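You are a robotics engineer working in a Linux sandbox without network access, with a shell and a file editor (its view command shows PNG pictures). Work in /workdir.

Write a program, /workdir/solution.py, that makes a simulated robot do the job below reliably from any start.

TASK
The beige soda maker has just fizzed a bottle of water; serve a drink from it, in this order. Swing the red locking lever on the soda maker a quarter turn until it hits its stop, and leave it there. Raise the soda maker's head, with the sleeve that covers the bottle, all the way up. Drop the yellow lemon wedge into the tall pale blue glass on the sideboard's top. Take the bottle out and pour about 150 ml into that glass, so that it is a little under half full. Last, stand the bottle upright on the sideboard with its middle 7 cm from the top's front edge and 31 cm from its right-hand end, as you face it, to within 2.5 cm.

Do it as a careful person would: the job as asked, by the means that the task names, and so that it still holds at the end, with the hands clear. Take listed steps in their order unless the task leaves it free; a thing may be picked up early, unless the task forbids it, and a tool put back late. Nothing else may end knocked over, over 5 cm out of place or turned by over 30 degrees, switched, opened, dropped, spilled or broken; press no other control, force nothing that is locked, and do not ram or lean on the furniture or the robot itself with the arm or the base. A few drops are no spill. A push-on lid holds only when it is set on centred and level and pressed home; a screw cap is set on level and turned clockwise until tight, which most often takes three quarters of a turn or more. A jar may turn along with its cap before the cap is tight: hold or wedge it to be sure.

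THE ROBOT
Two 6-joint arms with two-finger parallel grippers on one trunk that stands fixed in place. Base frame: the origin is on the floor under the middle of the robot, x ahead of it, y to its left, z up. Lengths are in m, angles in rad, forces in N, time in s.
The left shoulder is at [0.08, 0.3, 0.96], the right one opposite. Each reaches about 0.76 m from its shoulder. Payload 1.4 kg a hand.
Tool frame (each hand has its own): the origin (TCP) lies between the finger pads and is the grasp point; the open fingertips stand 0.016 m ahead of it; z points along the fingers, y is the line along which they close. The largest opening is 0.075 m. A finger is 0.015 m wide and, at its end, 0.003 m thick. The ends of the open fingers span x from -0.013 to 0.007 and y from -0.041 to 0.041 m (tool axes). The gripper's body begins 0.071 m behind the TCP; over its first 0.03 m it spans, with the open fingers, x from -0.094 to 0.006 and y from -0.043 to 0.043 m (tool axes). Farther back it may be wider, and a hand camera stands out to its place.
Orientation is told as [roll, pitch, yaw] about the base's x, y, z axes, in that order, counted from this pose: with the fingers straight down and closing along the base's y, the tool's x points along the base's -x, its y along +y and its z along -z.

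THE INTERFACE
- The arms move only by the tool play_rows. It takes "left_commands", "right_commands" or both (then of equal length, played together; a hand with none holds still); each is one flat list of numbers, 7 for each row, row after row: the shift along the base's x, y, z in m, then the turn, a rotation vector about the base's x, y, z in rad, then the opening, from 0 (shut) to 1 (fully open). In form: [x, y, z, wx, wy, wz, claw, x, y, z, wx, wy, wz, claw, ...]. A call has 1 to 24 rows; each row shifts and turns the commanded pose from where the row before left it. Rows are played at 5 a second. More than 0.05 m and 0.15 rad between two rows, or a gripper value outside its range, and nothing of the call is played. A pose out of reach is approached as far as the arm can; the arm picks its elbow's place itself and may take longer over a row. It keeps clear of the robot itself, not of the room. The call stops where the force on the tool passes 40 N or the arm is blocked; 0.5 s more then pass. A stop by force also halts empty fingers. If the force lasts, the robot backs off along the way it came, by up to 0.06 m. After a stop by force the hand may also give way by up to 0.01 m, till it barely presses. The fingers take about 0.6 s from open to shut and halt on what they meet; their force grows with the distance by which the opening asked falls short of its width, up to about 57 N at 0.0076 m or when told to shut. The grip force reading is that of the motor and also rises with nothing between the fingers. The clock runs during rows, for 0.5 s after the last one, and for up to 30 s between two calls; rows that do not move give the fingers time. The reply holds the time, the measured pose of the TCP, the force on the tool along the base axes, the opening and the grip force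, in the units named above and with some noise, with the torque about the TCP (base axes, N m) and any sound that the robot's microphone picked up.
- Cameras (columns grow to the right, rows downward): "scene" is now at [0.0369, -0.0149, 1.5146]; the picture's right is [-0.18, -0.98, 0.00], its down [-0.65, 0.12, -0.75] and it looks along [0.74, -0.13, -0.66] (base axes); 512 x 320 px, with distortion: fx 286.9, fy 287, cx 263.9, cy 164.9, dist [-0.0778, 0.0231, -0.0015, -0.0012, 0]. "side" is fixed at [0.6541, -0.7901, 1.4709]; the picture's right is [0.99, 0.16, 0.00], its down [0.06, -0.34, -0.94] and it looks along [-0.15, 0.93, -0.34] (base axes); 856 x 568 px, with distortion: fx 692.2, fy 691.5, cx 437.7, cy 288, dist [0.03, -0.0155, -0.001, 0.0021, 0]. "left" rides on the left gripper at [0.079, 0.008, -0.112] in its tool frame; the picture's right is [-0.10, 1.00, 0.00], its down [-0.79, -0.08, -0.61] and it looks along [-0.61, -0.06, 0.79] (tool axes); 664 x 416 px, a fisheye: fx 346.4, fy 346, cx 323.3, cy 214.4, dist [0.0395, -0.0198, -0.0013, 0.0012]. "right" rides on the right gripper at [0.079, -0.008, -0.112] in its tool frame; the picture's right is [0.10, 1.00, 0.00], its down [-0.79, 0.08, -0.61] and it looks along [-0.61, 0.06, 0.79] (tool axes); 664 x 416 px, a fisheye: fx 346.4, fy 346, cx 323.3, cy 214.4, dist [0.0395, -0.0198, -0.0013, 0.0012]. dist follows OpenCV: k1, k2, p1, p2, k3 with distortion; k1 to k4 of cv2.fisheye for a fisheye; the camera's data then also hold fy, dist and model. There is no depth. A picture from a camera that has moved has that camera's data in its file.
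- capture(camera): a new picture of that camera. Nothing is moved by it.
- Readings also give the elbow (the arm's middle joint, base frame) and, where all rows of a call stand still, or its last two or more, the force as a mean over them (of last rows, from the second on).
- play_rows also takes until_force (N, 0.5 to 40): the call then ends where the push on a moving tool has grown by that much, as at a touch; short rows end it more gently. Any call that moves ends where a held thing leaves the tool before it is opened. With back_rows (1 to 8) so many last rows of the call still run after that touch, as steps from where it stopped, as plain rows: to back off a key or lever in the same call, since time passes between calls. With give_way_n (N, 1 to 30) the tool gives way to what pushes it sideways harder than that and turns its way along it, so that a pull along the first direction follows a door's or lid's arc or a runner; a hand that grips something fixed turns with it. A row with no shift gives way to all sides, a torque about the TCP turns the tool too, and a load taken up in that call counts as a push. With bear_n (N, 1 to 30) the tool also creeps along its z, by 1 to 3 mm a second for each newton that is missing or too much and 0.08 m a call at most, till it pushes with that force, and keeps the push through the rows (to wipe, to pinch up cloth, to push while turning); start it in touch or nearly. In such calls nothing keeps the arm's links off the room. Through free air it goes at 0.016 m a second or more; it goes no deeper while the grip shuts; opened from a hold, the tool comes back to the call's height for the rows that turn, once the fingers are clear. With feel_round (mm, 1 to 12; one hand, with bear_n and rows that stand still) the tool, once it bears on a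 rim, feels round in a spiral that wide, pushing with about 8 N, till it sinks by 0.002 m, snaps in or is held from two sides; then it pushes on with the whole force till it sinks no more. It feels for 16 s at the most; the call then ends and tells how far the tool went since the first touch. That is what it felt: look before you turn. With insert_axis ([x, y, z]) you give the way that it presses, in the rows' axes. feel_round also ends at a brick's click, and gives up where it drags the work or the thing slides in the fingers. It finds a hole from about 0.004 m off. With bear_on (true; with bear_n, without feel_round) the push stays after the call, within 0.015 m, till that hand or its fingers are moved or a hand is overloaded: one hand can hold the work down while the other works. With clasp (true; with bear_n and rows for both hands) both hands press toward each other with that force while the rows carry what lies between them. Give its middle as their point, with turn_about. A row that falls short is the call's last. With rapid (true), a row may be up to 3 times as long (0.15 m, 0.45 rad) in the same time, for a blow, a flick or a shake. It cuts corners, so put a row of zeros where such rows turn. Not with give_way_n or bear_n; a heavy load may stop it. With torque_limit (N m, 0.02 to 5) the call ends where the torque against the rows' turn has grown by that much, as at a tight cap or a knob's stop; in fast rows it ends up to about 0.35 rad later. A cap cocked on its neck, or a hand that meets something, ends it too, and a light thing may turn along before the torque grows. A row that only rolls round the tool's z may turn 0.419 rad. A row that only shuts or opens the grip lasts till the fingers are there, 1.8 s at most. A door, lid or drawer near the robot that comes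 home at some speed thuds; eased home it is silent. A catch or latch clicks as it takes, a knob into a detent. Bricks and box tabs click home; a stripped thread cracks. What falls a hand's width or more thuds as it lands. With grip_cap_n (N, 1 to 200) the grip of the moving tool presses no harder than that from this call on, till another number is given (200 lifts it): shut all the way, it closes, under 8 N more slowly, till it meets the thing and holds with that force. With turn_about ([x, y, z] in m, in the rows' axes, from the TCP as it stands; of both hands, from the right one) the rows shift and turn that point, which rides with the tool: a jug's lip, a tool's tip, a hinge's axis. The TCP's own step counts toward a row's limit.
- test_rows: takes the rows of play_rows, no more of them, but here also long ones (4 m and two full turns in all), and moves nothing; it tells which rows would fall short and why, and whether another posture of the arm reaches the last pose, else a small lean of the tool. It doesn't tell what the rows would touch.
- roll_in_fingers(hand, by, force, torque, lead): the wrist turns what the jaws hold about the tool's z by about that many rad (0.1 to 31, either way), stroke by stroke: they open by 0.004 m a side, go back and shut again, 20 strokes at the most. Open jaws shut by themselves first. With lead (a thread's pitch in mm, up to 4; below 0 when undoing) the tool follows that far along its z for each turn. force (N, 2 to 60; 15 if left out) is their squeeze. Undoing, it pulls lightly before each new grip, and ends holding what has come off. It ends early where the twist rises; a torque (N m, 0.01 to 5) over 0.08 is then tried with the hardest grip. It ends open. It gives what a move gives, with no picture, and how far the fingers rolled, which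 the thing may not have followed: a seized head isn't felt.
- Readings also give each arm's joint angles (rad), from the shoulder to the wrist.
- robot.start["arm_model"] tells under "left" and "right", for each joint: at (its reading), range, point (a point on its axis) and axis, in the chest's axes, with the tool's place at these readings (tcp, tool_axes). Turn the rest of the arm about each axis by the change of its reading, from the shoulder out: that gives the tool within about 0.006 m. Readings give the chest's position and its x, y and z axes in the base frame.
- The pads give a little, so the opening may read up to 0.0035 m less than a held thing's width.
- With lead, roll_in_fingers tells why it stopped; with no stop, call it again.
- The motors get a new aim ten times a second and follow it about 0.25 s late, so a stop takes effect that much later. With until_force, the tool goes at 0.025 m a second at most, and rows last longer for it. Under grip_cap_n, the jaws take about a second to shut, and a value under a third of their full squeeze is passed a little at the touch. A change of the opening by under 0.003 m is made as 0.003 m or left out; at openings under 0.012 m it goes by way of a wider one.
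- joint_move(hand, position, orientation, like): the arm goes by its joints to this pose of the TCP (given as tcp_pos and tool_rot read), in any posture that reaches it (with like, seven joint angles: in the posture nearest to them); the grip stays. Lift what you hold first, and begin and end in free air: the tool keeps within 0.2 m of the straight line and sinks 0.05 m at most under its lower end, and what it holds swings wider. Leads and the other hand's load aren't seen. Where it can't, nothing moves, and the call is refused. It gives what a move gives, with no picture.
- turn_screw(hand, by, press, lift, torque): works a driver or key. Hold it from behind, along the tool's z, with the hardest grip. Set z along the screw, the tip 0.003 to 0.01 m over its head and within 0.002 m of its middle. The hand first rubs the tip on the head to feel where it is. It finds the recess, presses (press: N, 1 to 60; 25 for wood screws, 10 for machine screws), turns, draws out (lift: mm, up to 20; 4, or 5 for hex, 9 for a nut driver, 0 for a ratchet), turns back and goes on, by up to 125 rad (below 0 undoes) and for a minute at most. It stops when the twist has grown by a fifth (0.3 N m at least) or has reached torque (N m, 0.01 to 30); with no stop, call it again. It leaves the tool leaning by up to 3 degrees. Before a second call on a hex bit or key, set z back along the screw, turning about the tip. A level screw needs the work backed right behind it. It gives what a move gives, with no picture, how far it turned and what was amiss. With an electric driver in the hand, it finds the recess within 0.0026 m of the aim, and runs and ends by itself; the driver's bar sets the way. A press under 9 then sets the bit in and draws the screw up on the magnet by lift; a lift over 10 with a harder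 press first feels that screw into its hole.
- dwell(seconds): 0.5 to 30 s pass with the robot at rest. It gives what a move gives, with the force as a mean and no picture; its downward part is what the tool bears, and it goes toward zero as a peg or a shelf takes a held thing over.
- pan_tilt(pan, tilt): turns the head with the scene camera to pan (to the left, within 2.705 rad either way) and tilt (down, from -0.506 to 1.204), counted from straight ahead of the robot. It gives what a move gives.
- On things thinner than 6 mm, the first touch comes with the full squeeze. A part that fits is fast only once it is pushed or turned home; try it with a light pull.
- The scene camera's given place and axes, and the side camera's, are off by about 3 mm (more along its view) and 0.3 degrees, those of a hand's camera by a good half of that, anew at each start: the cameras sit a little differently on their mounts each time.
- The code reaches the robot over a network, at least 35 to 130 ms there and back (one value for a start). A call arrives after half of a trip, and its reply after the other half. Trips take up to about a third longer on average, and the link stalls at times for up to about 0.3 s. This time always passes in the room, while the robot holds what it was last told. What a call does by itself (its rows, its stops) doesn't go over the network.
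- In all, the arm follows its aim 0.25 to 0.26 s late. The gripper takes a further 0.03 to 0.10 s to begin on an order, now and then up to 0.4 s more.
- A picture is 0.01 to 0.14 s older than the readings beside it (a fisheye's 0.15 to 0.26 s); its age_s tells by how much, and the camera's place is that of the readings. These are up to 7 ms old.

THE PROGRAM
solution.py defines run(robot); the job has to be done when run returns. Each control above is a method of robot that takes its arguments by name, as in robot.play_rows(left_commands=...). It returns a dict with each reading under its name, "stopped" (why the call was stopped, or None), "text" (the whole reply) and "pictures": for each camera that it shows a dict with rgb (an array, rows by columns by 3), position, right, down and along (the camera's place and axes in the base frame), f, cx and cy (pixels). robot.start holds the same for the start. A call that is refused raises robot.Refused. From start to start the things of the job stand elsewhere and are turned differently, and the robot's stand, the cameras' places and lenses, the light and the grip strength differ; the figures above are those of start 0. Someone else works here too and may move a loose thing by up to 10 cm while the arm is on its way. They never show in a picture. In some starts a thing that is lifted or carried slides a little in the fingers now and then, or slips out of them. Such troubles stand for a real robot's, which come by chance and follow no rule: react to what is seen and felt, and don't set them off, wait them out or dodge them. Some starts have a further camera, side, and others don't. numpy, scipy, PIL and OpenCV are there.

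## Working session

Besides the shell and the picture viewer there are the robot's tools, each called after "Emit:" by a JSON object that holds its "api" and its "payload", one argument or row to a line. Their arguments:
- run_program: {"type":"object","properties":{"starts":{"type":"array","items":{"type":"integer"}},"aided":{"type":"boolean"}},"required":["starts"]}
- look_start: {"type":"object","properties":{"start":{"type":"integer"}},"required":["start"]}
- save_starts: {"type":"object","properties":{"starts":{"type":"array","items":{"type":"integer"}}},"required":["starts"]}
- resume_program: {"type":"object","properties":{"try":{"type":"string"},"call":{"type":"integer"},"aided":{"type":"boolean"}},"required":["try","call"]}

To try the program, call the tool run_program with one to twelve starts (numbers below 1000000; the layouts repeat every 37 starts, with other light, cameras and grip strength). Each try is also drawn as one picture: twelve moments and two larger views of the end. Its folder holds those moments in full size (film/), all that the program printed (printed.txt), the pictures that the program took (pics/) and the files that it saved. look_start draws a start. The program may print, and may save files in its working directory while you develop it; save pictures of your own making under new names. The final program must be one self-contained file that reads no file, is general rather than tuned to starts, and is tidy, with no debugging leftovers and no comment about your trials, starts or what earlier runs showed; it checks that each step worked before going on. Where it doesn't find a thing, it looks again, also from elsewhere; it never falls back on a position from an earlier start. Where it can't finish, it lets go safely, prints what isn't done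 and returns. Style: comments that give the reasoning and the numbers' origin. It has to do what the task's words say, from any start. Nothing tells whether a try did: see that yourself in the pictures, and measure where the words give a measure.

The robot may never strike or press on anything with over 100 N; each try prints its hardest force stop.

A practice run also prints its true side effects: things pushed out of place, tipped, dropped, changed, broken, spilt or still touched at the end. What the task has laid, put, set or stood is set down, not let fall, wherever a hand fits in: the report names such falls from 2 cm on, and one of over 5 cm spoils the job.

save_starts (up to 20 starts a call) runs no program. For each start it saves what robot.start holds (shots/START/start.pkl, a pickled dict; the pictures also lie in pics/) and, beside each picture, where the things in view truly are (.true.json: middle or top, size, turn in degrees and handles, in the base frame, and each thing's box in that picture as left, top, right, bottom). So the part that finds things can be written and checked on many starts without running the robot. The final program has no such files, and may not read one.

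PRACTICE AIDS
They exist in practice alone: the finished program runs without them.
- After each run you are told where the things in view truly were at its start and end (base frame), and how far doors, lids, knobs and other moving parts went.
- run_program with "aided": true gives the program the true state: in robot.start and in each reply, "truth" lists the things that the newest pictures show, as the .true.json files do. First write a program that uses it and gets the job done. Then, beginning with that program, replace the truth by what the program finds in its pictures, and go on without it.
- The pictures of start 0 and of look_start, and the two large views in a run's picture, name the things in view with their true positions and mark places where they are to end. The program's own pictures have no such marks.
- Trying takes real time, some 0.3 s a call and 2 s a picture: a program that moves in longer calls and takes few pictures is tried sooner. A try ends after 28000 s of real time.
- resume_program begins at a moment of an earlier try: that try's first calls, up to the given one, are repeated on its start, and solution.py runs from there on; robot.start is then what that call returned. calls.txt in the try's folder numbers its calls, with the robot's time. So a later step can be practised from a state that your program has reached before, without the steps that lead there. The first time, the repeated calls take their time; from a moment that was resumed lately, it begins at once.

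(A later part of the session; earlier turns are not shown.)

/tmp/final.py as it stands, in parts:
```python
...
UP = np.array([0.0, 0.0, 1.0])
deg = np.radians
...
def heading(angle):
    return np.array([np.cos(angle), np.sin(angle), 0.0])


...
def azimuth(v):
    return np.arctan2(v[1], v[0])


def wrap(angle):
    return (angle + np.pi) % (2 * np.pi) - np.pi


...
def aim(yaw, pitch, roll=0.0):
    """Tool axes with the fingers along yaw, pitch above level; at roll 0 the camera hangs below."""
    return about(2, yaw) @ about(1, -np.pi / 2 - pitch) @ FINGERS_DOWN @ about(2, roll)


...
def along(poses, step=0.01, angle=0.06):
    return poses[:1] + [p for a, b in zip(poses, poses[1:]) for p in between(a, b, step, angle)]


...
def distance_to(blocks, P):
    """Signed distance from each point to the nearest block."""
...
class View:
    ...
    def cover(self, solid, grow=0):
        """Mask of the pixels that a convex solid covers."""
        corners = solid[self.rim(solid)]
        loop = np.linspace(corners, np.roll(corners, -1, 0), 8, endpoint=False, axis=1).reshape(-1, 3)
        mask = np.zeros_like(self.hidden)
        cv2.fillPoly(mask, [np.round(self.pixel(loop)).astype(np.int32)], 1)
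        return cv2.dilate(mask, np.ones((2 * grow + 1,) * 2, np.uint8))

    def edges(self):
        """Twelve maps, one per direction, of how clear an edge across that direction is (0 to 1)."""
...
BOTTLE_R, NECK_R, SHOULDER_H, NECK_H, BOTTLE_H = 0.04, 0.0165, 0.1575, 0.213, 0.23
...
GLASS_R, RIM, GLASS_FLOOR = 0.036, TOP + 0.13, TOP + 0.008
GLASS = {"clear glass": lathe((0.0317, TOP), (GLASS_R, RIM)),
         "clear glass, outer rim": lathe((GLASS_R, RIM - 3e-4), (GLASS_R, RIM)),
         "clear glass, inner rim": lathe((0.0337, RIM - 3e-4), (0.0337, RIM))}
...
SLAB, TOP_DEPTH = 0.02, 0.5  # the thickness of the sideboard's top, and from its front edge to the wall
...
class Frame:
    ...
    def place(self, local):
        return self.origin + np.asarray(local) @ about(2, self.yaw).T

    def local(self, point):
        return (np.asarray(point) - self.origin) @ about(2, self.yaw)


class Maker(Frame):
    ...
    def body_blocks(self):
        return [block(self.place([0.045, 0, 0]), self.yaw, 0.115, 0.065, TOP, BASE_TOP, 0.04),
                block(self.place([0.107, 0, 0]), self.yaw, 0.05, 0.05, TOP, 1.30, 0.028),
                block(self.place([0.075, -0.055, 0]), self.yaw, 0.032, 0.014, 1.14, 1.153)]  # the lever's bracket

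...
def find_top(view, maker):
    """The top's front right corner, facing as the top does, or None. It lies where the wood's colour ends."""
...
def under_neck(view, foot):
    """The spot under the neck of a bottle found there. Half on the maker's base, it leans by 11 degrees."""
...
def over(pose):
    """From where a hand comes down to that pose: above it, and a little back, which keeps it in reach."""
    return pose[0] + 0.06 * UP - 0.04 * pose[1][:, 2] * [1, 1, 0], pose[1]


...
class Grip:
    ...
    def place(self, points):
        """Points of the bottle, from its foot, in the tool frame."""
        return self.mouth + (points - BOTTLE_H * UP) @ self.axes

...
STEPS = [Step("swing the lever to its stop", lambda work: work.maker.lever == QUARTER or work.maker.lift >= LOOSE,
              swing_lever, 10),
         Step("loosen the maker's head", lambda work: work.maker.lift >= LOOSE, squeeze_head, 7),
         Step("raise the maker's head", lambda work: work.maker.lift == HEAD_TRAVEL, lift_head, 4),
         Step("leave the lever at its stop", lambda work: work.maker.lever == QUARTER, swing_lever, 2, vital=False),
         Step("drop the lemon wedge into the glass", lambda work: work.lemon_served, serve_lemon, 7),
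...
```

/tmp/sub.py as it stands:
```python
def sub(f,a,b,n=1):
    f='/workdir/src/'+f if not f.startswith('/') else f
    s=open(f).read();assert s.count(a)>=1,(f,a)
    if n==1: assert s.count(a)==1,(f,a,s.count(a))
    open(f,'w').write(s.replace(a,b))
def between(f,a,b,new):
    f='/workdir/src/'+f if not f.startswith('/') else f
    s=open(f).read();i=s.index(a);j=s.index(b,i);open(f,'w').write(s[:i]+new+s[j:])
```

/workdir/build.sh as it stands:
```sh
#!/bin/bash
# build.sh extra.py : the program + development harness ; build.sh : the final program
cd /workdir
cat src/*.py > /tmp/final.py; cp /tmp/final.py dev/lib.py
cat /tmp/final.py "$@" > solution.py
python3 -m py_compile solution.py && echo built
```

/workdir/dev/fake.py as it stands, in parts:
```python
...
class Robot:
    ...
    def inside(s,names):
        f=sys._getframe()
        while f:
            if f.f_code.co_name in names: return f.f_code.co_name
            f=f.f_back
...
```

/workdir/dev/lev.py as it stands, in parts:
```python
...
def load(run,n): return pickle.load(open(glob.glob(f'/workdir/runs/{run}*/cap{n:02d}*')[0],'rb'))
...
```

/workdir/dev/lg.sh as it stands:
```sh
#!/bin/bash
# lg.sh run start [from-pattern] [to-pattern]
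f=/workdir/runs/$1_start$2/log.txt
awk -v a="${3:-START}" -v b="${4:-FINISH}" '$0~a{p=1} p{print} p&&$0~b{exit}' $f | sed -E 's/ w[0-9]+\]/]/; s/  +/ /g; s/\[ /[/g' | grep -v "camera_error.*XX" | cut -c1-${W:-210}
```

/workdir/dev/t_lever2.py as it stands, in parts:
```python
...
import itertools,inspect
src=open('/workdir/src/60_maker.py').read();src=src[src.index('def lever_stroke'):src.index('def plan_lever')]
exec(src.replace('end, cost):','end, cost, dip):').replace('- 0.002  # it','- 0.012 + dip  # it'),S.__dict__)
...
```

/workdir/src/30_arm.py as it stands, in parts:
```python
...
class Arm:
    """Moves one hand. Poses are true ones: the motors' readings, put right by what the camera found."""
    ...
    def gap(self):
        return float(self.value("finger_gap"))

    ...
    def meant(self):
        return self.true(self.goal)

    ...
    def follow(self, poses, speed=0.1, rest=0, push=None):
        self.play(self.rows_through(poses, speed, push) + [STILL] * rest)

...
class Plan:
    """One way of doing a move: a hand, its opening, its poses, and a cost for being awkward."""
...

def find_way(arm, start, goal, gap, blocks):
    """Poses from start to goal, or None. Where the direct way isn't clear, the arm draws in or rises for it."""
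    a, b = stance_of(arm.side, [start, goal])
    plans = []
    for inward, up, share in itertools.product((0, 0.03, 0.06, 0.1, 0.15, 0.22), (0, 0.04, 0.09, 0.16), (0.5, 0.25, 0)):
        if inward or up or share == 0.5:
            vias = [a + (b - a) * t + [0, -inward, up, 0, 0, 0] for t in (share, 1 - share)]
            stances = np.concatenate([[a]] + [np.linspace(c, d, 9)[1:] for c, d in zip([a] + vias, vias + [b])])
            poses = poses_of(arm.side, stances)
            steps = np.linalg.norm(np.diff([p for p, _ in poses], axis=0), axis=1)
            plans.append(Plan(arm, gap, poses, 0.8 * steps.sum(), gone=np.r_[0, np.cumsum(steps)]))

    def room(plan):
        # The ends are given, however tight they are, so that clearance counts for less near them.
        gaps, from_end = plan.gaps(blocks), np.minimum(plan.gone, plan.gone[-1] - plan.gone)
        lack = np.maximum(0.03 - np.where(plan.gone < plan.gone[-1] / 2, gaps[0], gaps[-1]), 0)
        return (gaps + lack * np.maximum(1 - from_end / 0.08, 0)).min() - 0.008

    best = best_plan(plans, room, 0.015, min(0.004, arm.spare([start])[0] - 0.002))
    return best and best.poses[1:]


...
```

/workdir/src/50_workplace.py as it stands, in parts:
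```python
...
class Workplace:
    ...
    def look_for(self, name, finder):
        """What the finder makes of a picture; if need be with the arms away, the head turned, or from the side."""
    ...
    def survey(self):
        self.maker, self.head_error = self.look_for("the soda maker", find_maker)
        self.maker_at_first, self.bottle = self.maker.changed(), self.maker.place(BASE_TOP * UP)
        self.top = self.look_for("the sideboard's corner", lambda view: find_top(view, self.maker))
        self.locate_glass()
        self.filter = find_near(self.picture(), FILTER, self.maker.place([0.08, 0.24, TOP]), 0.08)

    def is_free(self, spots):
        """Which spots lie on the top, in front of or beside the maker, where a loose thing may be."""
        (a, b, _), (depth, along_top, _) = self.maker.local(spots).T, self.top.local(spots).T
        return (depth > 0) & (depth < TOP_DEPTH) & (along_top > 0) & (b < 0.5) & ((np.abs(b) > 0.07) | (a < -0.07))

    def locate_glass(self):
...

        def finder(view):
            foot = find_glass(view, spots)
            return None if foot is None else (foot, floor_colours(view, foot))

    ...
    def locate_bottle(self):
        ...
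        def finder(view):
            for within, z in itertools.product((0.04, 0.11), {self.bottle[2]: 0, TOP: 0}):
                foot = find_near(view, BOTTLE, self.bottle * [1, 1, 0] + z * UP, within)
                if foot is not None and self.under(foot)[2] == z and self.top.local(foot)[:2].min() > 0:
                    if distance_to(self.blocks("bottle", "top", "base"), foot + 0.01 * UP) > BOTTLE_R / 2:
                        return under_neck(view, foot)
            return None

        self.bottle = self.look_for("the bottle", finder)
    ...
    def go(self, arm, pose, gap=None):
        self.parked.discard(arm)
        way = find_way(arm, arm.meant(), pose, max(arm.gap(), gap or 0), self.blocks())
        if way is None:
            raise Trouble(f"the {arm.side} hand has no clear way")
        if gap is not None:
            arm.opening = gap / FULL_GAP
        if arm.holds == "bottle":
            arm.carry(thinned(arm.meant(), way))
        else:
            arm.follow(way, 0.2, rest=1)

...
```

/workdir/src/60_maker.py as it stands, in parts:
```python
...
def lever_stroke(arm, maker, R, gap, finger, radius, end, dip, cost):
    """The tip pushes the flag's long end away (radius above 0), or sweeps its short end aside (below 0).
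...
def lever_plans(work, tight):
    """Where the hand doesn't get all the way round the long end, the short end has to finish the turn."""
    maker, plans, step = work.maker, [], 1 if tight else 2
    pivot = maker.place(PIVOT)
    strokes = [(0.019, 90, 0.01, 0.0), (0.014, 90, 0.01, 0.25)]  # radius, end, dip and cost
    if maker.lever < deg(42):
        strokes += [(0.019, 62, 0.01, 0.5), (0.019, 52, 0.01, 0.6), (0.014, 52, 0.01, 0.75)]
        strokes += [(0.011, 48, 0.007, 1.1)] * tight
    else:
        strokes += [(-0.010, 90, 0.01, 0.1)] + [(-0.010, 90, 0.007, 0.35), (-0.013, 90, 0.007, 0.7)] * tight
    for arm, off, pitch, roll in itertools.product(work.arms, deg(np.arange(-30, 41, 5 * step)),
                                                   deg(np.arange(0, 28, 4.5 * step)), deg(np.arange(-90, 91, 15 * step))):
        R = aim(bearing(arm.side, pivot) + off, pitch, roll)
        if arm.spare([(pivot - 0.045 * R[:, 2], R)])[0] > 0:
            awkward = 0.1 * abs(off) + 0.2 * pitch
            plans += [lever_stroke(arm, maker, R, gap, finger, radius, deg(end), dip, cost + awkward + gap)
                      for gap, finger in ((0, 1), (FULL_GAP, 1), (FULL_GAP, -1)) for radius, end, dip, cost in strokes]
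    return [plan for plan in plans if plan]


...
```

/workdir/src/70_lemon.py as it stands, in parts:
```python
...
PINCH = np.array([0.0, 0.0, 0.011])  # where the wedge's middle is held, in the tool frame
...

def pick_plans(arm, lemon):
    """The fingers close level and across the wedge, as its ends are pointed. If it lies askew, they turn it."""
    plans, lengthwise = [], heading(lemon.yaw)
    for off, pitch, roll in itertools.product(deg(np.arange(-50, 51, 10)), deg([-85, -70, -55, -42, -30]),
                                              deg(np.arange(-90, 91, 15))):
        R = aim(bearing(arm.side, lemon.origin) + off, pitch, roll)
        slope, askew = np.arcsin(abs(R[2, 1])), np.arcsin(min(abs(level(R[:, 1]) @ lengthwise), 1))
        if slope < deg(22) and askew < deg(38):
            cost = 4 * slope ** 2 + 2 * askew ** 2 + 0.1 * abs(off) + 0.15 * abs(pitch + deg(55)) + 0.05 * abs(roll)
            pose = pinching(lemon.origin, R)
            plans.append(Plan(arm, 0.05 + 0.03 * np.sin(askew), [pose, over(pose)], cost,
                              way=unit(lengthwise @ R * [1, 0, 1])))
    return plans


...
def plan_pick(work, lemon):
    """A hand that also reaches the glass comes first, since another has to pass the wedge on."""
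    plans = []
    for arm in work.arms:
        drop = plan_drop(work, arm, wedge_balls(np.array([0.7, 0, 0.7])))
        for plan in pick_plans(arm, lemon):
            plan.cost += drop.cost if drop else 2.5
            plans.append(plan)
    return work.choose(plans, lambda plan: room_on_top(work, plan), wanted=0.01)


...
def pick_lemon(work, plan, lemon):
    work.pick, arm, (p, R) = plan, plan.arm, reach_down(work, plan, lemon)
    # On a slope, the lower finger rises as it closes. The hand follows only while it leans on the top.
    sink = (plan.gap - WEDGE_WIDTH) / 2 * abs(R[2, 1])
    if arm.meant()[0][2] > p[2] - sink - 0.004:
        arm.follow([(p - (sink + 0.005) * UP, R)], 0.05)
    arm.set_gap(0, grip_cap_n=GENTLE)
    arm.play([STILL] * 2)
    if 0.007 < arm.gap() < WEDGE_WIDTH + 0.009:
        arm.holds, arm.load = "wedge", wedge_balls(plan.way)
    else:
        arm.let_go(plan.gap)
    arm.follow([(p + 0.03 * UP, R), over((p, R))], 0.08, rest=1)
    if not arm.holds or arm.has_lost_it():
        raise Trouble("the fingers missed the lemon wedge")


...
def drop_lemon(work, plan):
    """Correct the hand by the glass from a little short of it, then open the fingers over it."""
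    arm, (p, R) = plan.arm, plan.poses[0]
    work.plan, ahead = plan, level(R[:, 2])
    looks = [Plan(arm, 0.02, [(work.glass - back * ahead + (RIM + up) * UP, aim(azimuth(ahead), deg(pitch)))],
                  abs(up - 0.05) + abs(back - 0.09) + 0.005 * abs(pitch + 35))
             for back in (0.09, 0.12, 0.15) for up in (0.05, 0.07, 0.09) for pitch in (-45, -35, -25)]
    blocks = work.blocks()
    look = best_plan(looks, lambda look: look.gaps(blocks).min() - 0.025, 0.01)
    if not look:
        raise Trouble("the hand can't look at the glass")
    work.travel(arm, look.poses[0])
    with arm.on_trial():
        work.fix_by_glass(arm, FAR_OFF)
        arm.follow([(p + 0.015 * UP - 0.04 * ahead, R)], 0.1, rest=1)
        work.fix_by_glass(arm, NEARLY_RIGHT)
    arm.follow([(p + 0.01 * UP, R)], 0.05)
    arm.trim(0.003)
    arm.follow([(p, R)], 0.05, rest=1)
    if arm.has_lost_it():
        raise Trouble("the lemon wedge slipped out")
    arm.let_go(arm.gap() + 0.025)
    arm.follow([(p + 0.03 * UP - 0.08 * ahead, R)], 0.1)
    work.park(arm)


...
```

```bash
cd /workdir && cat dev/all.sh; cat dev/fake.py | head -120; cat dev/fake_patch.py
```

```text
cd /workdir; ./build.sh dev/harness.py; cd dev; export OMP_NUM_THREADS=1; (python3 fake.py "range(0,37,2)" -v > /tmp/f0.txt 2>&1 &  python3 fake.py "range(1,37,2)" -v > /tmp/f1.txt 2>&1; wait); grep -hE "^[0-9]+ t|^Not|Error|Trace" /tmp/f0.txt /tmp/f1.txt | sort -n | cut -c1-260 | sed 's/calls.*cpu/cpu/'
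# development only: kinematic stand-in, finders fed by the truth
import sys,time,pickle,traceback,json,glob
sys.path[:0]=['/workdir','/workdir/dev']
import numpy as np, geo
import importlib.util
spec=importlib.util.spec_from_file_location('S','/tmp/final.py');S=importlib.util.module_from_spec(spec);spec.loader.exec_module(S)
np.set_printoptions(precision=3,suppress=True,linewidth=220)
LAY=pickle.load(open('/workdir/dev/layouts.pkl','rb'))
STEPS=('park','stand_off','approach','swing_lever','squeeze_head','lift_head','nudge_maker','face_maker','pick_lemon','drop_lemon','take_bottle','tilt_to','pour','stand_bottle','lay_lemon_down')
class Robot:
    class Refused(Exception): pass
    def __init__(s,i):
        s.start=pickle.load(open(f'/workdir/shots/{i}/start.pkl','rb'));s.t=0;s.calls=0;s.pics=0;s.L=dict(LAY[i%37]);s.track=[];s.step='';s.log=[]
        s.state={k:v for k,v in s.start.items() if k!='pictures'}
    def reply(s):
        s.calls+=1;s.t+=0.12
        for a in s.work.arms:
            p,R=a.goal;k=a.side;pl=S.about(2,-S.SIDE[k]*S.PLAY*a.slack[0]);p,R=S.mount(k)+pl@(p-S.mount(k)),pl@R
            s.state[k+'_tcp_pos']=list(p);s.state[k+'_tool_rot']=list(S.Rotation.from_matrix(R@S.FINGERS_DOWN).as_euler('xyz'))
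            g=a.opening*S.FULL_GAP
            if a.opening==0: g={'squeeze_head':0.042,'pick_lemon':0.013,'take_bottle':0.034}.get(s.inside(('squeeze_head','pick_lemon','take_bottle')),s.state[k+'_finger_gap'] if len(a.load) else 0)
            s.state[k+'_finger_gap']=g
            s.track.append((s.t,k,p,R,g,len(a.load)))
        s.state.update(time_s=s.t,stopped=None,text='heard: click' if s.inside(('lift_head',)) else '')
        return dict(s.state)
    def inside(s,names):
        f=sys._getframe()
        while f:
            if f.f_code.co_name in names: return f.f_code.co_name
            f=f.f_back
    def play_rows(s,left_commands=None,right_commands=None,**kw):
        c=np.array(left_commands or right_commands).reshape(-1,7)
        assert len(c)<=24 and np.linalg.norm(c[:,:3],axis=1).max()<=0.05 and np.linalg.norm(c[:,3:6],axis=1).max()<=0.15
        k='left' if left_commands else 'right';p,Rm=s.told[k];P=[]
        for row in c: p=p+row[:3];Rm=S.turn(row[3:6])@Rm;P.append((p,Rm))
        s.told[k]=(p,Rm);s.check(k,P)
        s.t+=0.2*len(c)+0.5;return s.reply()
    def check(s,k,P):
        Q,sp=S.joints_for(k,P)
        if sp.min()<0.004: s.bad.append(f"reach {sp.min()*1000:.0f} {s.inside(STEPS)}");s.log.append(f'      REACH {k} {sp.min():.4f} {s.inside(STEPS)} {Q[sp.argmin()]}')
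    def joint_move(s,hand,**kw):
        s.told[hand]=next(a for a in s.work.arms if a.side==hand).told;s.check(hand,[s.told[hand]]);s.t+=1.2;return s.reply()
    def dwell(s,seconds): s.t+=seconds;return s.reply()
    def pan_tilt(s,**kw): s.t+=1;return s.reply()
    def capture(s,camera):
        s.pics+=1;s.t+=0.5
        return {'pictures':{camera:s.start['pictures'].get(camera,s.start['pictures']['scene'])}}
W=S.Workplace
init=W.__init__
def init2(w,robot): init(w,robot);robot.work=w;robot.told={a.side:a.told for a in w.arms};global R;R=robot
W.__init__=init2
exec(open('/workdir/dev/fake_patch.py').read())
def timed(name):
    f=getattr(S,name)
    def g(*a,**k):
        t=time.process_time();top=not R.inside_plan;R.inside_plan=True
        try: r=f(*a,**k)
        finally:
            if top: R.inside_plan=False
        if top:
            dt=time.process_time()-t;R.cpu[name]=R.cpu.get(name,0)+dt;R.t+=dt
            if name!='find_way': R.log.append(f"   {name} "+(f"{r.arm.side[0]} c{r.cost:.2f} room {r.room*1000:.0f} spare {r.spare*1000:.0f} "+describe(r) if r else 'NONE'))
            elif r is None: R.log.append('   find_way NONE '+str([np.round(S.stance_of(a[0].side,[x])[0],2) for x in a[1:3]]))
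        return r
    setattr(S,name,g)
def describe(r):
    p,Rm=r.poses[0];z=Rm[:,2];st=S.stance_of(r.arm.side,[r.poses[0]])[0]
    return f"az {np.degrees(S.azimuth(z)):.0f} pitch {np.degrees(np.arcsin(z[2])):.0f} wyaw {np.degrees(st[4]):.0f} roll {np.degrees(st[5]):.0f} gap {r.gap:.3f} "+' '.join(f"{k}={np.round(getattr(r,k),3)}" for k in('margin','width','hand') if hasattr(r,k))+(f' F {np.linalg.norm(r.pushes,axis=1).round(1)}' if hasattr(r,'pushes') else '')+(f" end {np.degrees(r.angles[-1]):.0f}" if hasattr(r,'angles') else '')
for n in dir(S):
    if n.startswith('plan_') or n=='find_way': timed(n)
def logged(attempt):
    def at(w):
        try: r=attempt(w)
        except S.Trouble as e: R.log.append(f"{attempt.__name__} TROUBLE {e}");R.bad.append(str(e));raise
        R.log.append(f"{attempt.__name__} t={R.t:.0f}");R.seq.append(f"{attempt.__name__[:5]}:{R.t:.0f}");return r
    return at
S.STEPS[:]=[s._replace(attempt=logged(s.attempt)) for s in S.STEPS[:int(__import__('os').environ.get('LAST',9))]]
if __name__=='__main__':
    verbose='-v' in sys.argv
    for i in eval(sys.argv[1]):
        r=Robot(i);r.cpu={};r.inside_plan=False;r.bad=[];r.seq=[]
        try: S.run(r)
        except Exception: traceback.print_exc()
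        print(i,f"t {r.t:.0f} calls {r.calls} pics {r.pics} cpu {sum(r.cpu.values()):.0f}",' '.join(r.seq),set(r.bad) or '',flush=True)
        if verbose: print('\n'.join(r.log));print({k:round(v,1) for k,v in r.cpu.items()})
        pickle.dump((r.track,r.log),open(f'/tmp/track{i}.pkl','wb'))
S.find_maker=lambda v:(S.Maker(*R.L['maker']),np.zeros(6))
S.find_top=lambda v,m:S.Frame(*R.L['top'])
S.bottle_holds=lambda v,f:400.
S.find_glass=lambda v,s:R.L['glass']
S.find_lemon=lambda v,ok:R.L['lemon'] and S.Frame(*R.L['lemon'])
S.find_near=lambda v,so,foot,w:R.work.maker.place([0.1,0.26,0.86]) if so is S.FILTER else foot
W.locate_maker=lambda w:w.picture()
def fix(w,arm,off=None,solids=None,least=0): R.t+=1;return arm.look()
W.fix=fix
def measure(w,arm,name,expected,off=None): R.t+=1.5;arm.look();return expected,0.01
W.measure=measure
S.touch_down=lambda arm,pose:(arm.follow([pose],0.05,rest=1),pose)[1]
lg=S.Arm.let_go
def let_go(arm,gap):
    p,Rm=arm.pose()
    if arm.holds=='wedge': R.L['lemon']=None if p[2]>0.95 else (*(p+Rm@S.PINCH)[:2],S.azimuth(Rm@(arm.load[-1,:3]-arm.load[0,:3])))
    lg(arm,gap)
S.Arm.let_go=let_go
S.floor_colours=lambda v,g:np.arange(10.)*(R.L['lemon'] is None)
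S.seek=lambda *a,**k:S.Fit(np.zeros(6),np.ones(100))
def water_in(v,g):
    R.w=getattr(R,'w',0)+18
    return R.w if R.w>60 else None
S.water_in=water_in
S.sight_grip=lambda w,a:a.look()
W.read_lever=lambda w:w.picture()
S.under_neck=lambda v,f:f
```

```bash
cd /workdir/dev && cp -r ../src /tmp/src_052 && python3 - <<'E'
from sub import *
W='50_workplace.py'
sub(W,'''        self.top = self.look_for("the sideboard's corner", lambda view: find_top(view, self.maker))
        self.locate_glass()
''','''        self.locate_top()
        self.locate_glass()
        self.locate_top()  # a glass that stands before the top's end is taken for that end, until it is masked
''')
between(W,'    def is_free(self, spots):','        def finder(view):\n            foot = find_glass','''    def locate_top(self):
        def finder(view):
            if self.glass is not None:
                view.hidden |= view.cover(self.glass + GLASS["clear glass"], 2)
            return find_top(view, self.maker)

        self.top = self.look_for("the sideboard's corner", finder)

    def is_free(self, spots, beyond=0.0):
        """Which spots lie on the top, or that far beyond its end, and in front of or beside the maker."""
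        (a, b, _), (depth, from_end, _) = self.maker.local(spots).T, self.top.local(spots).T
        return (depth > 0) & (depth < TOP_DEPTH) & (from_end > -beyond) & (b < 0.5) & ((abs(b) > 0.07) | (a < -0.07))

    def overhang(self, spots):
        """How far each spot lies outside the part of the top where a falling wedge would stay, 0.07 m from its edges."""
        return np.maximum(0.07 - self.top.local(spots)[..., :2].min(-1), 0)

    def locate_glass(self):
        """It is sought all over the top at first, and later as far off as someone may have moved it."""
        steps = np.arange(-0.05, 1.0, 0.008)
        spots = self.top.place([[a, b, 0] for a in steps[(steps > 0.025) & (steps < TOP_DEPTH)] for b in steps])
        a, b, _ = self.maker.local(spots).T
        spots = spots[self.is_free(spots, 0.05) & ((b < 0) | (a < -0.09))]  # the water filter on the left is blue, too
        if self.glass is not None:
            spots = spots[np.linalg.norm(spots - self.glass, axis=1) < 0.12]
        if self.bottle is not None:  # the full bottle looks much like it
            spots = spots[np.linalg.norm((spots - self.bottle)[:, :2], axis=1) > BOTTLE_R + GLASS_R]

''')
sub(W,'''                    if distance_to(self.blocks("bottle", "top", "base"), foot + 0.01 * UP) > BOTTLE_R / 2:
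                        return under_neck(view, foot)
''','''                    if distance_to(self.blocks("bottle", "top", "base"), foot + 0.01 * UP) > BOTTLE_R / 2:
                        may_lean = distance_to(self.maker.body_blocks()[:1], foot) < BOTTLE_R + 0.025
                        return under_neck(view, foot) if may_lean else foot
''')
sub(W,'''        way = find_way(arm, arm.meant(), pose, max(arm.gap(), gap or 0), self.blocks())
''','''        way = find_way(arm, arm.meant(), pose, max(arm.gap(), gap or 0), self.blocks(),
                       lambda places: 12 * self.overhang(places).mean() if arm.holds == "wedge" else 0)
''')
A='30_arm.py'
sub(A,'''def find_way(arm, start, goal, gap, blocks):
    """Poses from start to goal, or None. Where the direct way isn't clear, the arm draws in or rises for it."""''','''def find_way(arm, start, goal, gap, blocks, risk):
    """Poses from start to goal, or None. Where the direct way isn't clear, the arm draws in or rises for it.

    risk(places) is what it costs to take the hand's load over those places."""''')
sub(A,'''            steps = np.linalg.norm(np.diff([p for p, _ in poses], axis=0), axis=1)
            plans.append(Plan(arm, gap, poses, 0.8 * steps.sum(), gone=np.r_[0, np.cumsum(steps)]))''','''            places = np.array([p for p, _ in poses])
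            gone = np.r_[0, np.cumsum(np.linalg.norm(np.diff(places, axis=0), axis=1))]
            plans.append(Plan(arm, gap, poses, 0.8 * gone[-1] + risk(places), gone=gone))''')
L='70_lemon.py'
sub(L,'''def pick_plans(arm, lemon):''','''def lifting(work, pose):
    """The wedge's way up from the top. Near the front edge it first goes inward, lest it should fall off."""
    (p, R), (high, _) = pose, over(pose)
    inward = work.overhang(high + R @ PINCH) * heading(work.top.yaw)
    return [(p + 0.012 * UP, R), (high + inward - 0.035 * UP, R), (high + inward, R)]


def pick_plans(work, arm, lemon):''')
sub(L,'''            plans.append(Plan(arm, 0.05 + 0.03 * np.sin(askew), [pose, over(pose)], cost,''','''            plans.append(Plan(arm, 0.05 + 0.03 * np.sin(askew), [pose, over(pose), *lifting(work, pose)], cost,''')
sub(L,'for plan in pick_plans(arm, lemon):','for plan in pick_plans(work, arm, lemon):')
sub(L,'''    arm.follow([(p + 0.03 * UP, R), over((p, R))], 0.08, rest=1)
    if not arm.holds''','''    arm.follow(lifting(work, (p, R)), 0.08, rest=1)
    if not arm.holds''')
sub(L,'''    looks = [Plan(arm, 0.02, [(work.glass - back * ahead + (RIM + up) * UP, aim(azimuth(ahead), deg(pitch)))],
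                  abs(up - 0.05) + abs(back - 0.09) + 0.005 * abs(pitch + 35))
             for back in (0.09, 0.12, 0.15) for up in (0.05, 0.07, 0.09) for pitch in (-45, -35, -25)]
    blocks = work.blocks()
''','''    looks, blocks = [], work.blocks()
    for back, up, pitch, off in itertools.product((0.09, 0.12, 0.15), (0.05, 0.07, 0.09), deg([-45, -35, -25]),
                                                  deg([0, -15, 15])):
        spot = work.glass - back * heading(azimuth(ahead) + off) + (RIM + up) * UP
        cost = up + back + 0.3 * abs(pitch + deg(35)) + 0.2 * abs(off) + 4 * work.overhang(spot)
        looks.append(Plan(arm, 0.02, [(spot, aim(azimuth(ahead) + off, pitch))], cost))
''')
M='60_maker.py'
sub(M,'''            awkward = 0.1 * abs(off) + 0.2 * pitch
            plans += [lever_stroke(arm, maker, R, gap, finger, radius, deg(end), dip, cost + awkward + gap)
''','''            # From the right, the finger's side meets the short end's very corner, where it has most leverage.
            awkward, from_left = 0.1 * abs(off) + 0.2 * pitch, max(deg(15) - wrap(azimuth(R[:, 2]) - maker.yaw), 0)
            plans += [lever_stroke(arm, maker, R, gap, finger, radius, deg(end), dip,
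                                   cost + awkward + gap + 0.25 * from_left * (radius < 0))
''')
E
grep -n "find_way" ../src/*.py
cat >> fake_patch.py <<'E'
_rt=S.Arm.rows_through
def rt(arm,poses,*a,**k):
    if arm.holds=='wedge':
        P=np.array([p+Rm@S.PINCH for p,Rm in S.along([arm.meant()]+poses)]);P=P[P[:,2]>0.885]
        if len(P): d=R.work.top.local(P)[:,:2].min(1);R.log.append(f"      EDGE {R.inside(STEPS)} {d[0]*1000:.0f} {d.min()*1000:.0f} {d[-1]*1000:.0f} zmax {P[:,2].max()*1000:.0f}")
    return _rt(arm,poses,*a,**k)
S.Arm.rows_through=rt
E
cd ..; bash dev/all.sh 2>&1 | cut -c1-170; python3 - <<'E'
import pickle
for i in range(37):
    tr,log=pickle.load(open(f'/tmp/track{i}.pkl','rb'))
    print(i,' | '.join(' '.join(l.split()[1:5]).replace('_lemon','') for l in log if 'EDGE' in l)[:150], '||', ' ; '.join(' '.join(l.split()[1:3]+l.split()[7:11]+l.split()[13:15]) for l in log if 'plan_lever' in l))
E
```

```text
../src/30_arm.py:288:def find_way(arm, start, goal, gap, blocks, risk):
../src/50_workplace.py:199:        way = find_way(arm, arm.meant(), pose, max(arm.gap(), gap or 0), self.blocks(),
built
0 t 214 cpu 8 swing:28 swing:47 squee:74 lift_:101 serve:133 pour_:190 put_b:214 
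1 t 179 cpu 7 swing:29 squee:55 lift_:82 serve:116 pour_:165 put_b:179 
2 t 201 cpu 10 swing:27 swing:45 squee:67 lift_:89 serve:123 pour_:179 put_b:201 
3 t 202 cpu 8 swing:26 swing:44 squee:65 lift_:88 serve:121 pour_:179 put_b:202 
4 t 187 cpu 7 swing:29 squee:49 lift_:78 serve:109 pour_:164 put_b:187 
5 t 176 cpu 5 swing:27 squee:49 lift_:77 serve:110 pour_:159 put_b:176 
6 t 202 cpu 5 swing:27 squee:49 lift_:78 serve:115 pour_:171 put_b:202 
7 t 180 cpu 6 swing:28 squee:54 lift_:81 serve:114 pour_:164 put_b:180 
8 t 194 cpu 6 swing:28 squee:50 lift_:80 serve:115 pour_:170 put_b:194 
9 t 202 cpu 8 swing:26 swing:43 squee:65 lift_:87 serve:124 pour_:181 put_b:202 
10 t 184 cpu 4 swing:27 squee:51 lift_:78 serve:112 pour_:165 put_b:184 
11 t 245 cpu 39 swing:42 swing:79 squee:101 lift_:130 serve:163 pour_:222 put_b:245 
12 t 182 cpu 5 swing:28 squee:53 lift_:83 serve:117 pour_:165 put_b:182 
13 t 232 cpu 23 swing:44 swing:63 squee:85 lift_:113 serve:149 pour_:208 put_b:232 
14 t 187 cpu 5 swing:26 squee:48 lift_:75 serve:105 pour_:161 put_b:187 
15 t 199 cpu 5 swing:27 squee:49 lift_:77 serve:109 pour_:169 put_b:199 
16 t 195 cpu 7 swing:28 squee:50 lift_:79 serve:112 pour_:169 put_b:195 
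17 t 192 cpu 7 swing:29 squee:49 lift_:76 serve:109 pour_:166 put_b:192 
18 t 186 cpu 6 swing:26 swing:42 squee:64 lift_:86 serve:118 pour_:170 put_b:186 
19 t 219 cpu 12 swing:29 swing:49 squee:77 lift_:105 serve:138 pour_:196 put_b:219 
20 t 183 cpu 4 swing:26 squee:46 lift_:72 serve:103 pour_:159 put_b:183 
21 t 178 cpu 6 swing:28 squee:51 lift_:80 serve:114 pour_:163 put_b:178 
22 t 193 cpu 5 swing:27 squee:52 lift_:81 serve:113 pour_:170 put_b:193 
23 t 194 cpu 6 swing:28 squee:50 lift_:78 serve:110 pour_:168 put_b:194 
24 t 197 cpu 8 swing:30 squee:56 lift_:83 serve:118 pour_:175 put_b:197 
25 t 180 cpu 5 swing:28 squee:48 lift_:74 serve:110 pour_:162 put_b:180 
26 t 233 cpu 9 swing:26 swing:44 squee:66 lift_:88 serve:120 serve:151 pour_:209 put_b:233 
27 t 229 cpu 23 swing:44 swing:63 squee:85 lift_:114 serve:147 pour_:206 put_b:229 
28 t 188 cpu 5 swing:27 squee:49 lift_:77 serve:109 pour_:167 put_b:188 
29 t 174 cpu 5 swing:28 squee:49 lift_:78 serve:110 pour_:159 put_b:174 
30 t 184 cpu 7 swing:29 squee:54 lift_:81 serve:116 pour_:165 put_b:184 
31 t 193 cpu 4 swing:28 squee:50 lift_:79 serve:110 pour_:169 put_b:193 
32 t 179 cpu 7 swing:29 squee:50 lift_:79 serve:110 pour_:161 put_b:179 
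33 t 196 cpu 6 swing:28 squee:50 lift_:80 serve:114 pour_:172 put_b:196 
34 t 179 cpu 7 swing:28 squee:54 lift_:81 serve:114 pour_:163 put_b:179 
35 t 178 cpu 7 swing:29 squee:52 lift_:82 serve:113 pour_:162 put_b:178 
36 t 186 cpu 5 swing:27 squee:48 lift_:71 serve:103 pour_:162 put_b:186 
0 pick 57 57 70 | drop 70 70 127 | drop 127 127 150 | drop 150 150 163 | drop 163 163 163 || l c0.92 az -10 pitch 18 roll 97 ; l c0.56 az 10 pitch 9 roll 7
1 pick 108 105 105 | drop 105 51 51 | drop 51 51 91 | drop 91 91 130 | drop 130 130 130 || r c0.11 az 24 pitch -0 roll 60
2 pick 74 70 70 | drop 70 43 43 | drop 43 43 61 | drop 61 61 94 | drop 94 94 94 || l c0.85 az -9 pitch 9 roll 3 ; l c0.51 az 11 pitch 9 roll 7
3 pick 66 66 70 | drop 70 35 35 | drop 35 35 51 | drop 51 51 82 | drop 81 81 82 || l c0.87 az -9 pitch 9 roll 3 ; l c0.52 az 11 pitch 9 roll 7
4 pick 53 53 70 | drop 70 70 78 | drop 78 78 110 | drop 110 110 134 | drop 134 134 134 || r c0.28 az 32 pitch 18 roll -26
5 pick 77 73 73 | drop 73 50 50 | drop 50 50 66 | drop 66 66 85 | drop 85 85 85 || r c0.35 az 25 pitch 18 roll 31
6 pick 35 35 70 | drop 70 70 112 | drop 112 61 61 | drop 61 39 39 | drop 39 39 39 || r c0.45 az 27 pitch 27 roll 32
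7 pick 67 67 70 | drop 70 70 131 | drop 131 131 171 | drop 171 170 170 | drop 170 170 170 || r c0.12 az 21 pitch -0 roll 60
8 pick 230 216 216 | drop 216 154 154 | drop 154 154 164 | drop 164 164 168 | drop 168 168 168 || r c0.12 az 20 pitch -0 roll 60
9 pick 55 55 70 | drop 70 70 76 | drop 76 76 137 | drop 137 137 171 | drop 171 171 171 || l c0.85 az -9 pitch 9 roll 3 ; l c0.52 az 11 pitch 9 roll 7
10 pick 88 71 71 | drop 71 51 51 | drop 51 50 50 | drop 50 41 41 | drop 41 41 41 || r c0.15 az 2 pitch -0 roll 90
11 pick 54 54 70 | drop 70 70 85 | drop 85 78 78 | drop 78 54 54 | drop 54 54 54 || l c1.49 az -14 pitch 22 roll 96 ; l c0.97 az -14 pitch 9 roll 1
12 pick 54 54 70 | drop 70 70 109 | drop 109 109 180 | drop 180 180 182 | drop 182 182 182 || r c0.14 az 18 pitch -0 roll 90
13 pick 47 47 70 | drop 70 -16 -16 | drop -16 -16 3 | drop 3 3 36 | drop 36 36 36 || l c1.29 az -15 pitch 22 roll 93 ; l c0.87 az -15 pitch 9 roll 0
14 pick 73 70 70 | drop 70 70 81 | drop 81 81 88 | drop 88 88 95 | drop 95 95 95 || r c0.56 az 24 pitch 27 roll 37
15 pick 76 70 70 | drop 70 20 20 | drop 20 11 11 | drop 11 11 23 | drop 23 23 23 || r c0.49 az 27 pitch 27 roll 30
16 pick 75 70 70 | drop 70 70 97 | drop 97 97 97 | drop 97 72 72 | drop 72 72 72 || r c0.28 az 23 pitch 18 roll 31
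17 pick 72 70 70 | drop 70 63 63 | drop 63 63 69 | drop 69 69 74 | drop 74 74 74 || r c0.24 az 29 pitch 18 roll -26
18 pick 63 63 70 | drop 70 7 7 | drop 7 7 21 | drop 21 21 49 | drop 50 49 49 || l c0.81 az -8 pitch 9 roll 3 ; l c0.50 az 12 pitch 9 roll 7
19 pick 108 104 104 | drop 104 66 66 | drop 66 66 99 | drop 99 99 130 | drop 130 130 130 || l c0.93 az -10 pitch 18 roll 97 ; l c0.56 az 10 pitch 9 roll 7
20 pick 214 207 207 | drop 207 144 144 | drop 144 144 151 | drop 151 151 159 | drop 159 159 159 || r c0.15 az -17 pitch -0 roll -30
21 pick 226 212 212 | drop 212 68 68 | drop 68 68 109 | drop 109 109 149 | drop 149 149 149 || r c0.12 az 20 pitch -0 roll 60
22 pick 95 80 80 | drop 80 15 15 | drop 15 15 30 | drop 30 30 60 | drop 60 60 60 || r c0.26 az 21 pitch 9 roll 91
23 pick 101 84 84 | drop 84 62 62 | drop 62 49 49 | drop 49 49 57 | drop 57 57 57 || r c0.28 az 23 pitch 18 roll 31
24 pick 96 96 96 | drop 96 96 116 | drop 116 116 156 | drop 156 156 190 | drop 190 190 190 || r c0.11 az 25 pitch -0 roll 60
25 pick 107 97 97 | drop 97 72 72 | drop 72 41 41 | drop 41 31 31 | drop 31 31 31 || r c0.14 az 8 pitch -0 roll -60
26 pick 85 76 76 | lay_down 76 19 19 | lay_down 19 19 40 | lay_down 40 40 40 | pick 55 55 70 | drop 70 70 126 | drop 126 126 148 | drop 148 148 161 | dro || l c0.82 az -8 pitch 9 roll 3 ; l c0.50 az 12 pitch 9 roll 7
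27 pick 68 68 70 | drop 70 50 50 | drop 50 50 69 | drop 69 69 100 | drop 100 100 100 || l c1.30 az -15 pitch 22 roll 93 ; l c0.88 az -15 pitch 9 roll 0
28 pick 108 90 90 | drop 90 90 91 | drop 91 91 149 | drop 149 149 182 | drop 182 182 182 || r c0.59 az 28 pitch 27 roll 30
29 pick 68 68 70 | drop 70 63 63 | drop 63 63 95 | drop 95 95 126 | drop 126 126 126 || r c0.48 az 27 pitch 27 roll 30
30 pick 59 59 70 | drop 70 21 21 | drop 21 21 31 | drop 31 31 46 | drop 46 46 46 || r c0.24 az 20 pitch 9 roll 91
31 pick 63 63 70 | drop 70 -16 -16 | drop -16 -16 -2 | drop -2 -2 28 | drop 28 28 28 || r c0.71 az 18 pitch 18 roll 58
32 pick 67 67 70 | drop 70 47 47 | drop 47 47 71 | drop 71 71 74 | drop 74 74 74 || r c0.35 az 25 pitch 18 roll 31
33 pick 232 219 219 | drop 219 99 99 | drop 99 99 99 | drop 99 99 99 | drop 99 99 99 || r c0.13 az 20 pitch -0 roll 60
34 pick 214 200 200 | drop 200 114 114 | drop 114 114 116 | drop 116 116 118 | drop 118 118 118 || r c0.12 az 21 pitch -0 roll 60
35 pick 53 53 70 | drop 70 13 13 | drop 13 13 54 | drop 54 54 94 | drop 94 94 94 || r c0.13 az 19 pitch -0 roll 60
36 pick 85 74 74 | drop 74 -6 -6 | drop -6 -6 11 | drop 11 11 42 | drop 42 42 42 || l c0.66 az 24 pitch 9 roll 12
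```

```bash
cd /workdir; W=170 bash dev/lg.sh 052 418 "BEGIN serve" "BEGIN put" | grep -v "camera_error\|locate_maker\|fit_moving\|locate_glass\|tilt_to" | sed 's/lever 90 pivot \[[0-9 ]*\] lift 135//' | cut -c1-150 | head -90
```

```text
[73 151s] BEGIN serve_lemon
[74 151s] find_lemon (array([485, 207, 0]), 136) true (array([481, 210, 867]), -44.0)
[74 151s] plan_pick r c1.95 room 21 spare 14 p [484 199 878] az 80 pitch -42 wyaw 24 roll -54 gap 0.067 
[76 156s] learn r cap 31 moved [-6 -3 5] total [5 -2 -10] [1.9 1.1 -0.1] at [423 110 1015]
[78 161s] find_lemon (array([487, 216, 0]), 136) true (array([481, 210, 867]), -44.0)
[79 163s] trim miss [0 1 1] [0.1 -0.1 -0. ] lead [0 0 0]
[80 163s] find_lemon (array([487, 211, 0]), 136) true (array([481, 210, 867]), -44.0)
[83 167s] touch_down at [0 0 -11] miss [1 -2 -6]
[85 174s] set_gap 0.000 -> 0.0658 F 2.1 miss [2 -2 -14]
[87 177s] set_gap 0.067 -> 0.0702 F 14.5 miss [-1 -3 -13]
[88 180s] TROUBLE serve_lemon the fingers missed the lemon wedge |  wedge [481 210 867] glass [648 -136 925] bottle [687 162 989]
[94 187s] find_glass [658 -138 0] true [648 -136 925]
[94 187s] BEGIN serve_lemon
[95 187s] find_lemon (array([485, 207, 0]), 136) true (array([481, 210, 867]), -44.0)
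[95 187s] plan_pick r c2.44 room 21 spare 8 p [484 199 878] az 80 pitch -42 wyaw 24 roll -54 gap 0.067 
[97 193s] learn r cap 38 moved [0 0 1] total [5 -2 -9] [2. 1.1 -0. ] at [427 111 1012]
[99 197s] find_lemon (array([486, 217, 0]), 136) true (array([481, 210, 867]), -44.0)
[101 200s] trim miss [0 0 0] [0.4 0. 0.2] lead [1 1 -1]
[102 200s] find_lemon (array([486, 213, 0]), 140) true (array([481, 210, 867]), -44.0)
[105 204s] touch_down at [0 0 -11] miss [-1 -1 -6]
[107 211s] set_gap 0.000 -> 0.0629 F 7.8 miss [1 -1 -15]
[109 213s] set_gap 0.067 -> 0.0670 F 0.3 miss [-1 -3 -14]
[110 216s] TROUBLE serve_lemon the fingers missed the lemon wedge |  wedge [481 210 867] glass [648 -136 925] bottle [687 162 989]
[116 224s] find_glass [658 -138 0] true [648 -136 925]
[116 224s] BEGIN serve_lemon
[117 224s] find_lemon (array([485, 207, 0]), 136) true (array([481, 210, 867]), -44.0)
[117 224s] plan_pick l c2.58 room 39 spare 82 p [481 211 877] az -42 pitch -55 wyaw -19 roll 30 gap 0.051 
[119 228s] learn l cap 45 moved [-1 3 -4] total [-3 -2 17] [0.7 -6.9 -0.8] at [427 242 1013]
[121 231s] find_lemon (array([484, 211, 0]), 140) true (array([481, 210, 867]), -44.0)
[123 233s] trim miss [-1 1 1] [0.1 0.2 -0.2] lead [1 -1 0]
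[124 233s] find_lemon (array([480, 215, 0]), 140) true (array([481, 210, 867]), -44.0)
[126 236s] touch_down at [0 0 -5] miss [-2 0 -7]
[127 240s] set_gap 0.000 -> 0.0134 F 5.6 miss [-3 1 -6]
[129 242s] plan_drop NONE
[129 242s] plan_handover l c0.41 room 39 spare 42 p [491 67 877] az 18 pitch -55 wyaw 27 roll -46 gap 0.051 
[131 247s] trim miss [-1 1 1] [0. 0.3 -0.1] lead [1 -1 0]
[133 249s] touch_down at [0 0 -4] miss [-3 2 -8]
[135 251s] set_gap 0.051 -> 0.0506 F 0.1 miss [-1 1 -2]
[137 257s] END serve_lemon |  wedge [492 61 867] glass [648 -136 925] bottle [687 162 989]
[137 257s] BEGIN serve_lemon
[138 257s] find_lemon (array([495, 58, 0]), 20) true (array([492, 61, 867]), 18.0)
[138 257s] plan_pick r c0.17 room 39 spare 42 p [489 56 877] az 19 pitch -55 wyaw -13 roll 19 gap 0.050 
[140 261s] learn r cap 49 moved [2 -3 3] total [5 -5 -5] [1.9 2.1 0.5] at [432 34 1017]
[142 264s] find_lemon (array([497, 59, 0]), 20) true (array([492, 61, 867]), 18.0)
[143 265s] trim miss [0 0 2] [0.5 -0. 0.3] lead [1 1 -1]
[144 265s] find_lemon (array([498, 58, 0]), 20) true (array([492, 61, 867]), 18.0)
[145 267s] touch_down at [0 0 3] miss [0 -1 -10]
[146 271s] set_gap 0.000 -> 0.0136 F 6.6 miss [-2 -5 -9]
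[148 274s] plan_drop r c0.32 room 10 spare 54 p [649 -140 1020] az 15 pitch -30 wyaw 0 roll -0 gap 0.040 
[150 276s] learn r cap 52 moved [9 4 -1] total [9 -4 -4] [2.6 1.7 -0.3] at [580 -160 1058]
[152 278s] learn r cap 53 moved [-1 1 0] total [9 -4 -4] [2.8 1.4 0. ] at [610 -151 1034]
[154 282s] trim miss [1 1 2] [0.2 -0.5 0.1] lead [1 2 4]
[156 284s] !! ['heard: thud']
[156 284s] set_gap 0.039 -> 0.0386 F 0.0 miss [-1 0 0]
[159 289s] find_glass [658 -138 0] true [648 -136 925]
[159 289s] END serve_lemon |  wedge [648 -146 876] glass [648 -136 925] bottle [687 162 989]
[159 289s] BEGIN pour_drink
[160 289s] bottle_holds 398.9932625801908
[160 289s] plan_take l c2.66 room 15 spare 76 p [688 163 1094] az -12 pitch 8 wyaw -0 roll -0 gap 0.075 
[162 293s] learn l cap 56 moved [5 -3 1] total [-15 -4 27] [0.1 -6.8 -0.5] at [619 178 1091]
[165 297s] trim miss [1 0 -3] [-0. 0.2 0.1] lead [-2 -2 5]
[166 297s] learn l cap 57 moved [0 1 0] total [-15 -3 27] [0.2 -6.4 -0.4] at [658 170 1097]
[169 301s] trim miss [0 0 0] [0.1 -0. -0. ] lead [0 1 1]
[170 302s] set_gap 0.000 -> 0.0355 F 50.1 miss [0 0 0]
[171 306s] plan_pour NONE
[171 306s] plan_stand_aside l c0.00 room 79 spare 82 p [571 12 1080] az -29 pitch 8 wyaw -0 roll -0 gap 0.075 
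[175 309s] learn l cap 58 moved [-1 -1 0] total [-15 0 27] [-1.2 -5.8 -0.3] at [568 11 1108]
[176 309s] sight_grip mouth [0 -2 -1] swivel 3.8 gap 0.0355 tilt 3
[177 311s] trim miss [2 -2 4] [-0.6 -1.4 -0.3] lead [0 1 1]
[178 311s] learn l cap 60 moved [-1 -4 -1] total [-16 -4 25] [-1.1 -5.9 -0.8] at [570 10 1093]
[180 315s] set_gap 0.075 -> 0.0746 F 0.1 miss [1 0 6]
[183 321s] find_near [564 15 860] |  wedge [648 -146 876] glass [648 -136 925] bottle [555 15 975]
[183 321s] END pour_drink |  wedge [648 -146 876] glass [648 -136 925] bottle [555 15 975]
[183 321s] BEGIN pour_drink
[183 321s] plan_take r c0.13 room 97 spare 67 p [558 11 1080] az 32 pitch 8 wyaw -0 roll -0 gap 0.075 
[185 324s] learn r cap 62 moved [-5 -4 -1] total [6 -2 -5] [1.3 1.9 1.9] at [488 -34 1079]
[186 327s] trim miss [-1 0 0] [-0.2 -0. 0.1] lead [1 2 4]
[187 327s] learn r cap 63 moved [-1 5 -1] total [6 2 -6] [1.5 1.8 1.9] at [533 0 1079]
[190 330s] trim miss [0 0 1] [0.1 -0.2 -0.2] lead [-1 1 0]
[191 332s] set_gap 0.000 -> 0.0358 F 45.8 miss [1 -3 -1]
[192 334s] plan_pour r c0.07 room 42 spare 50 p [619 -24 1110] az 15 pitch 8 wyaw -15 roll -2 gap 0.035 hand=-1
[194 335s] sight_grip mouth [0 0 -3] swivel 2.4 gap 0.0357 tilt 1
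[199 340s] learn r cap 65 moved [1 -1 -1] total [7 -3 -6] [2.4 1.4 1.3] at [642 -112 1046]
[200 340s] sight_grip mouth [-4 -1 -1] swivel 12.9 gap 0.0347 tilt 67
[202 343s] trim miss [-2 0 -1] [-0.2 -0.3 0. ] lead [3 1 11]
[204 344s] learn r cap 67 moved [1 1 0] total [7 -4 -5] [2.7 2.1 1.4] at [647 -115 1042]
[204 344s] watch_glass None cap 67
[206 345s] learn r cap 68 moved [0 -1 0] total [7 -6 -4] [2.5 2.1 1.2] at [646 -116 1041]
[206 345s] watch_glass None cap 68
[208 346s] learn r cap 69 moved [0 0 0] total [7 -6 -5] [2.8 2.2 1.2] at [646 -115 1040]
```

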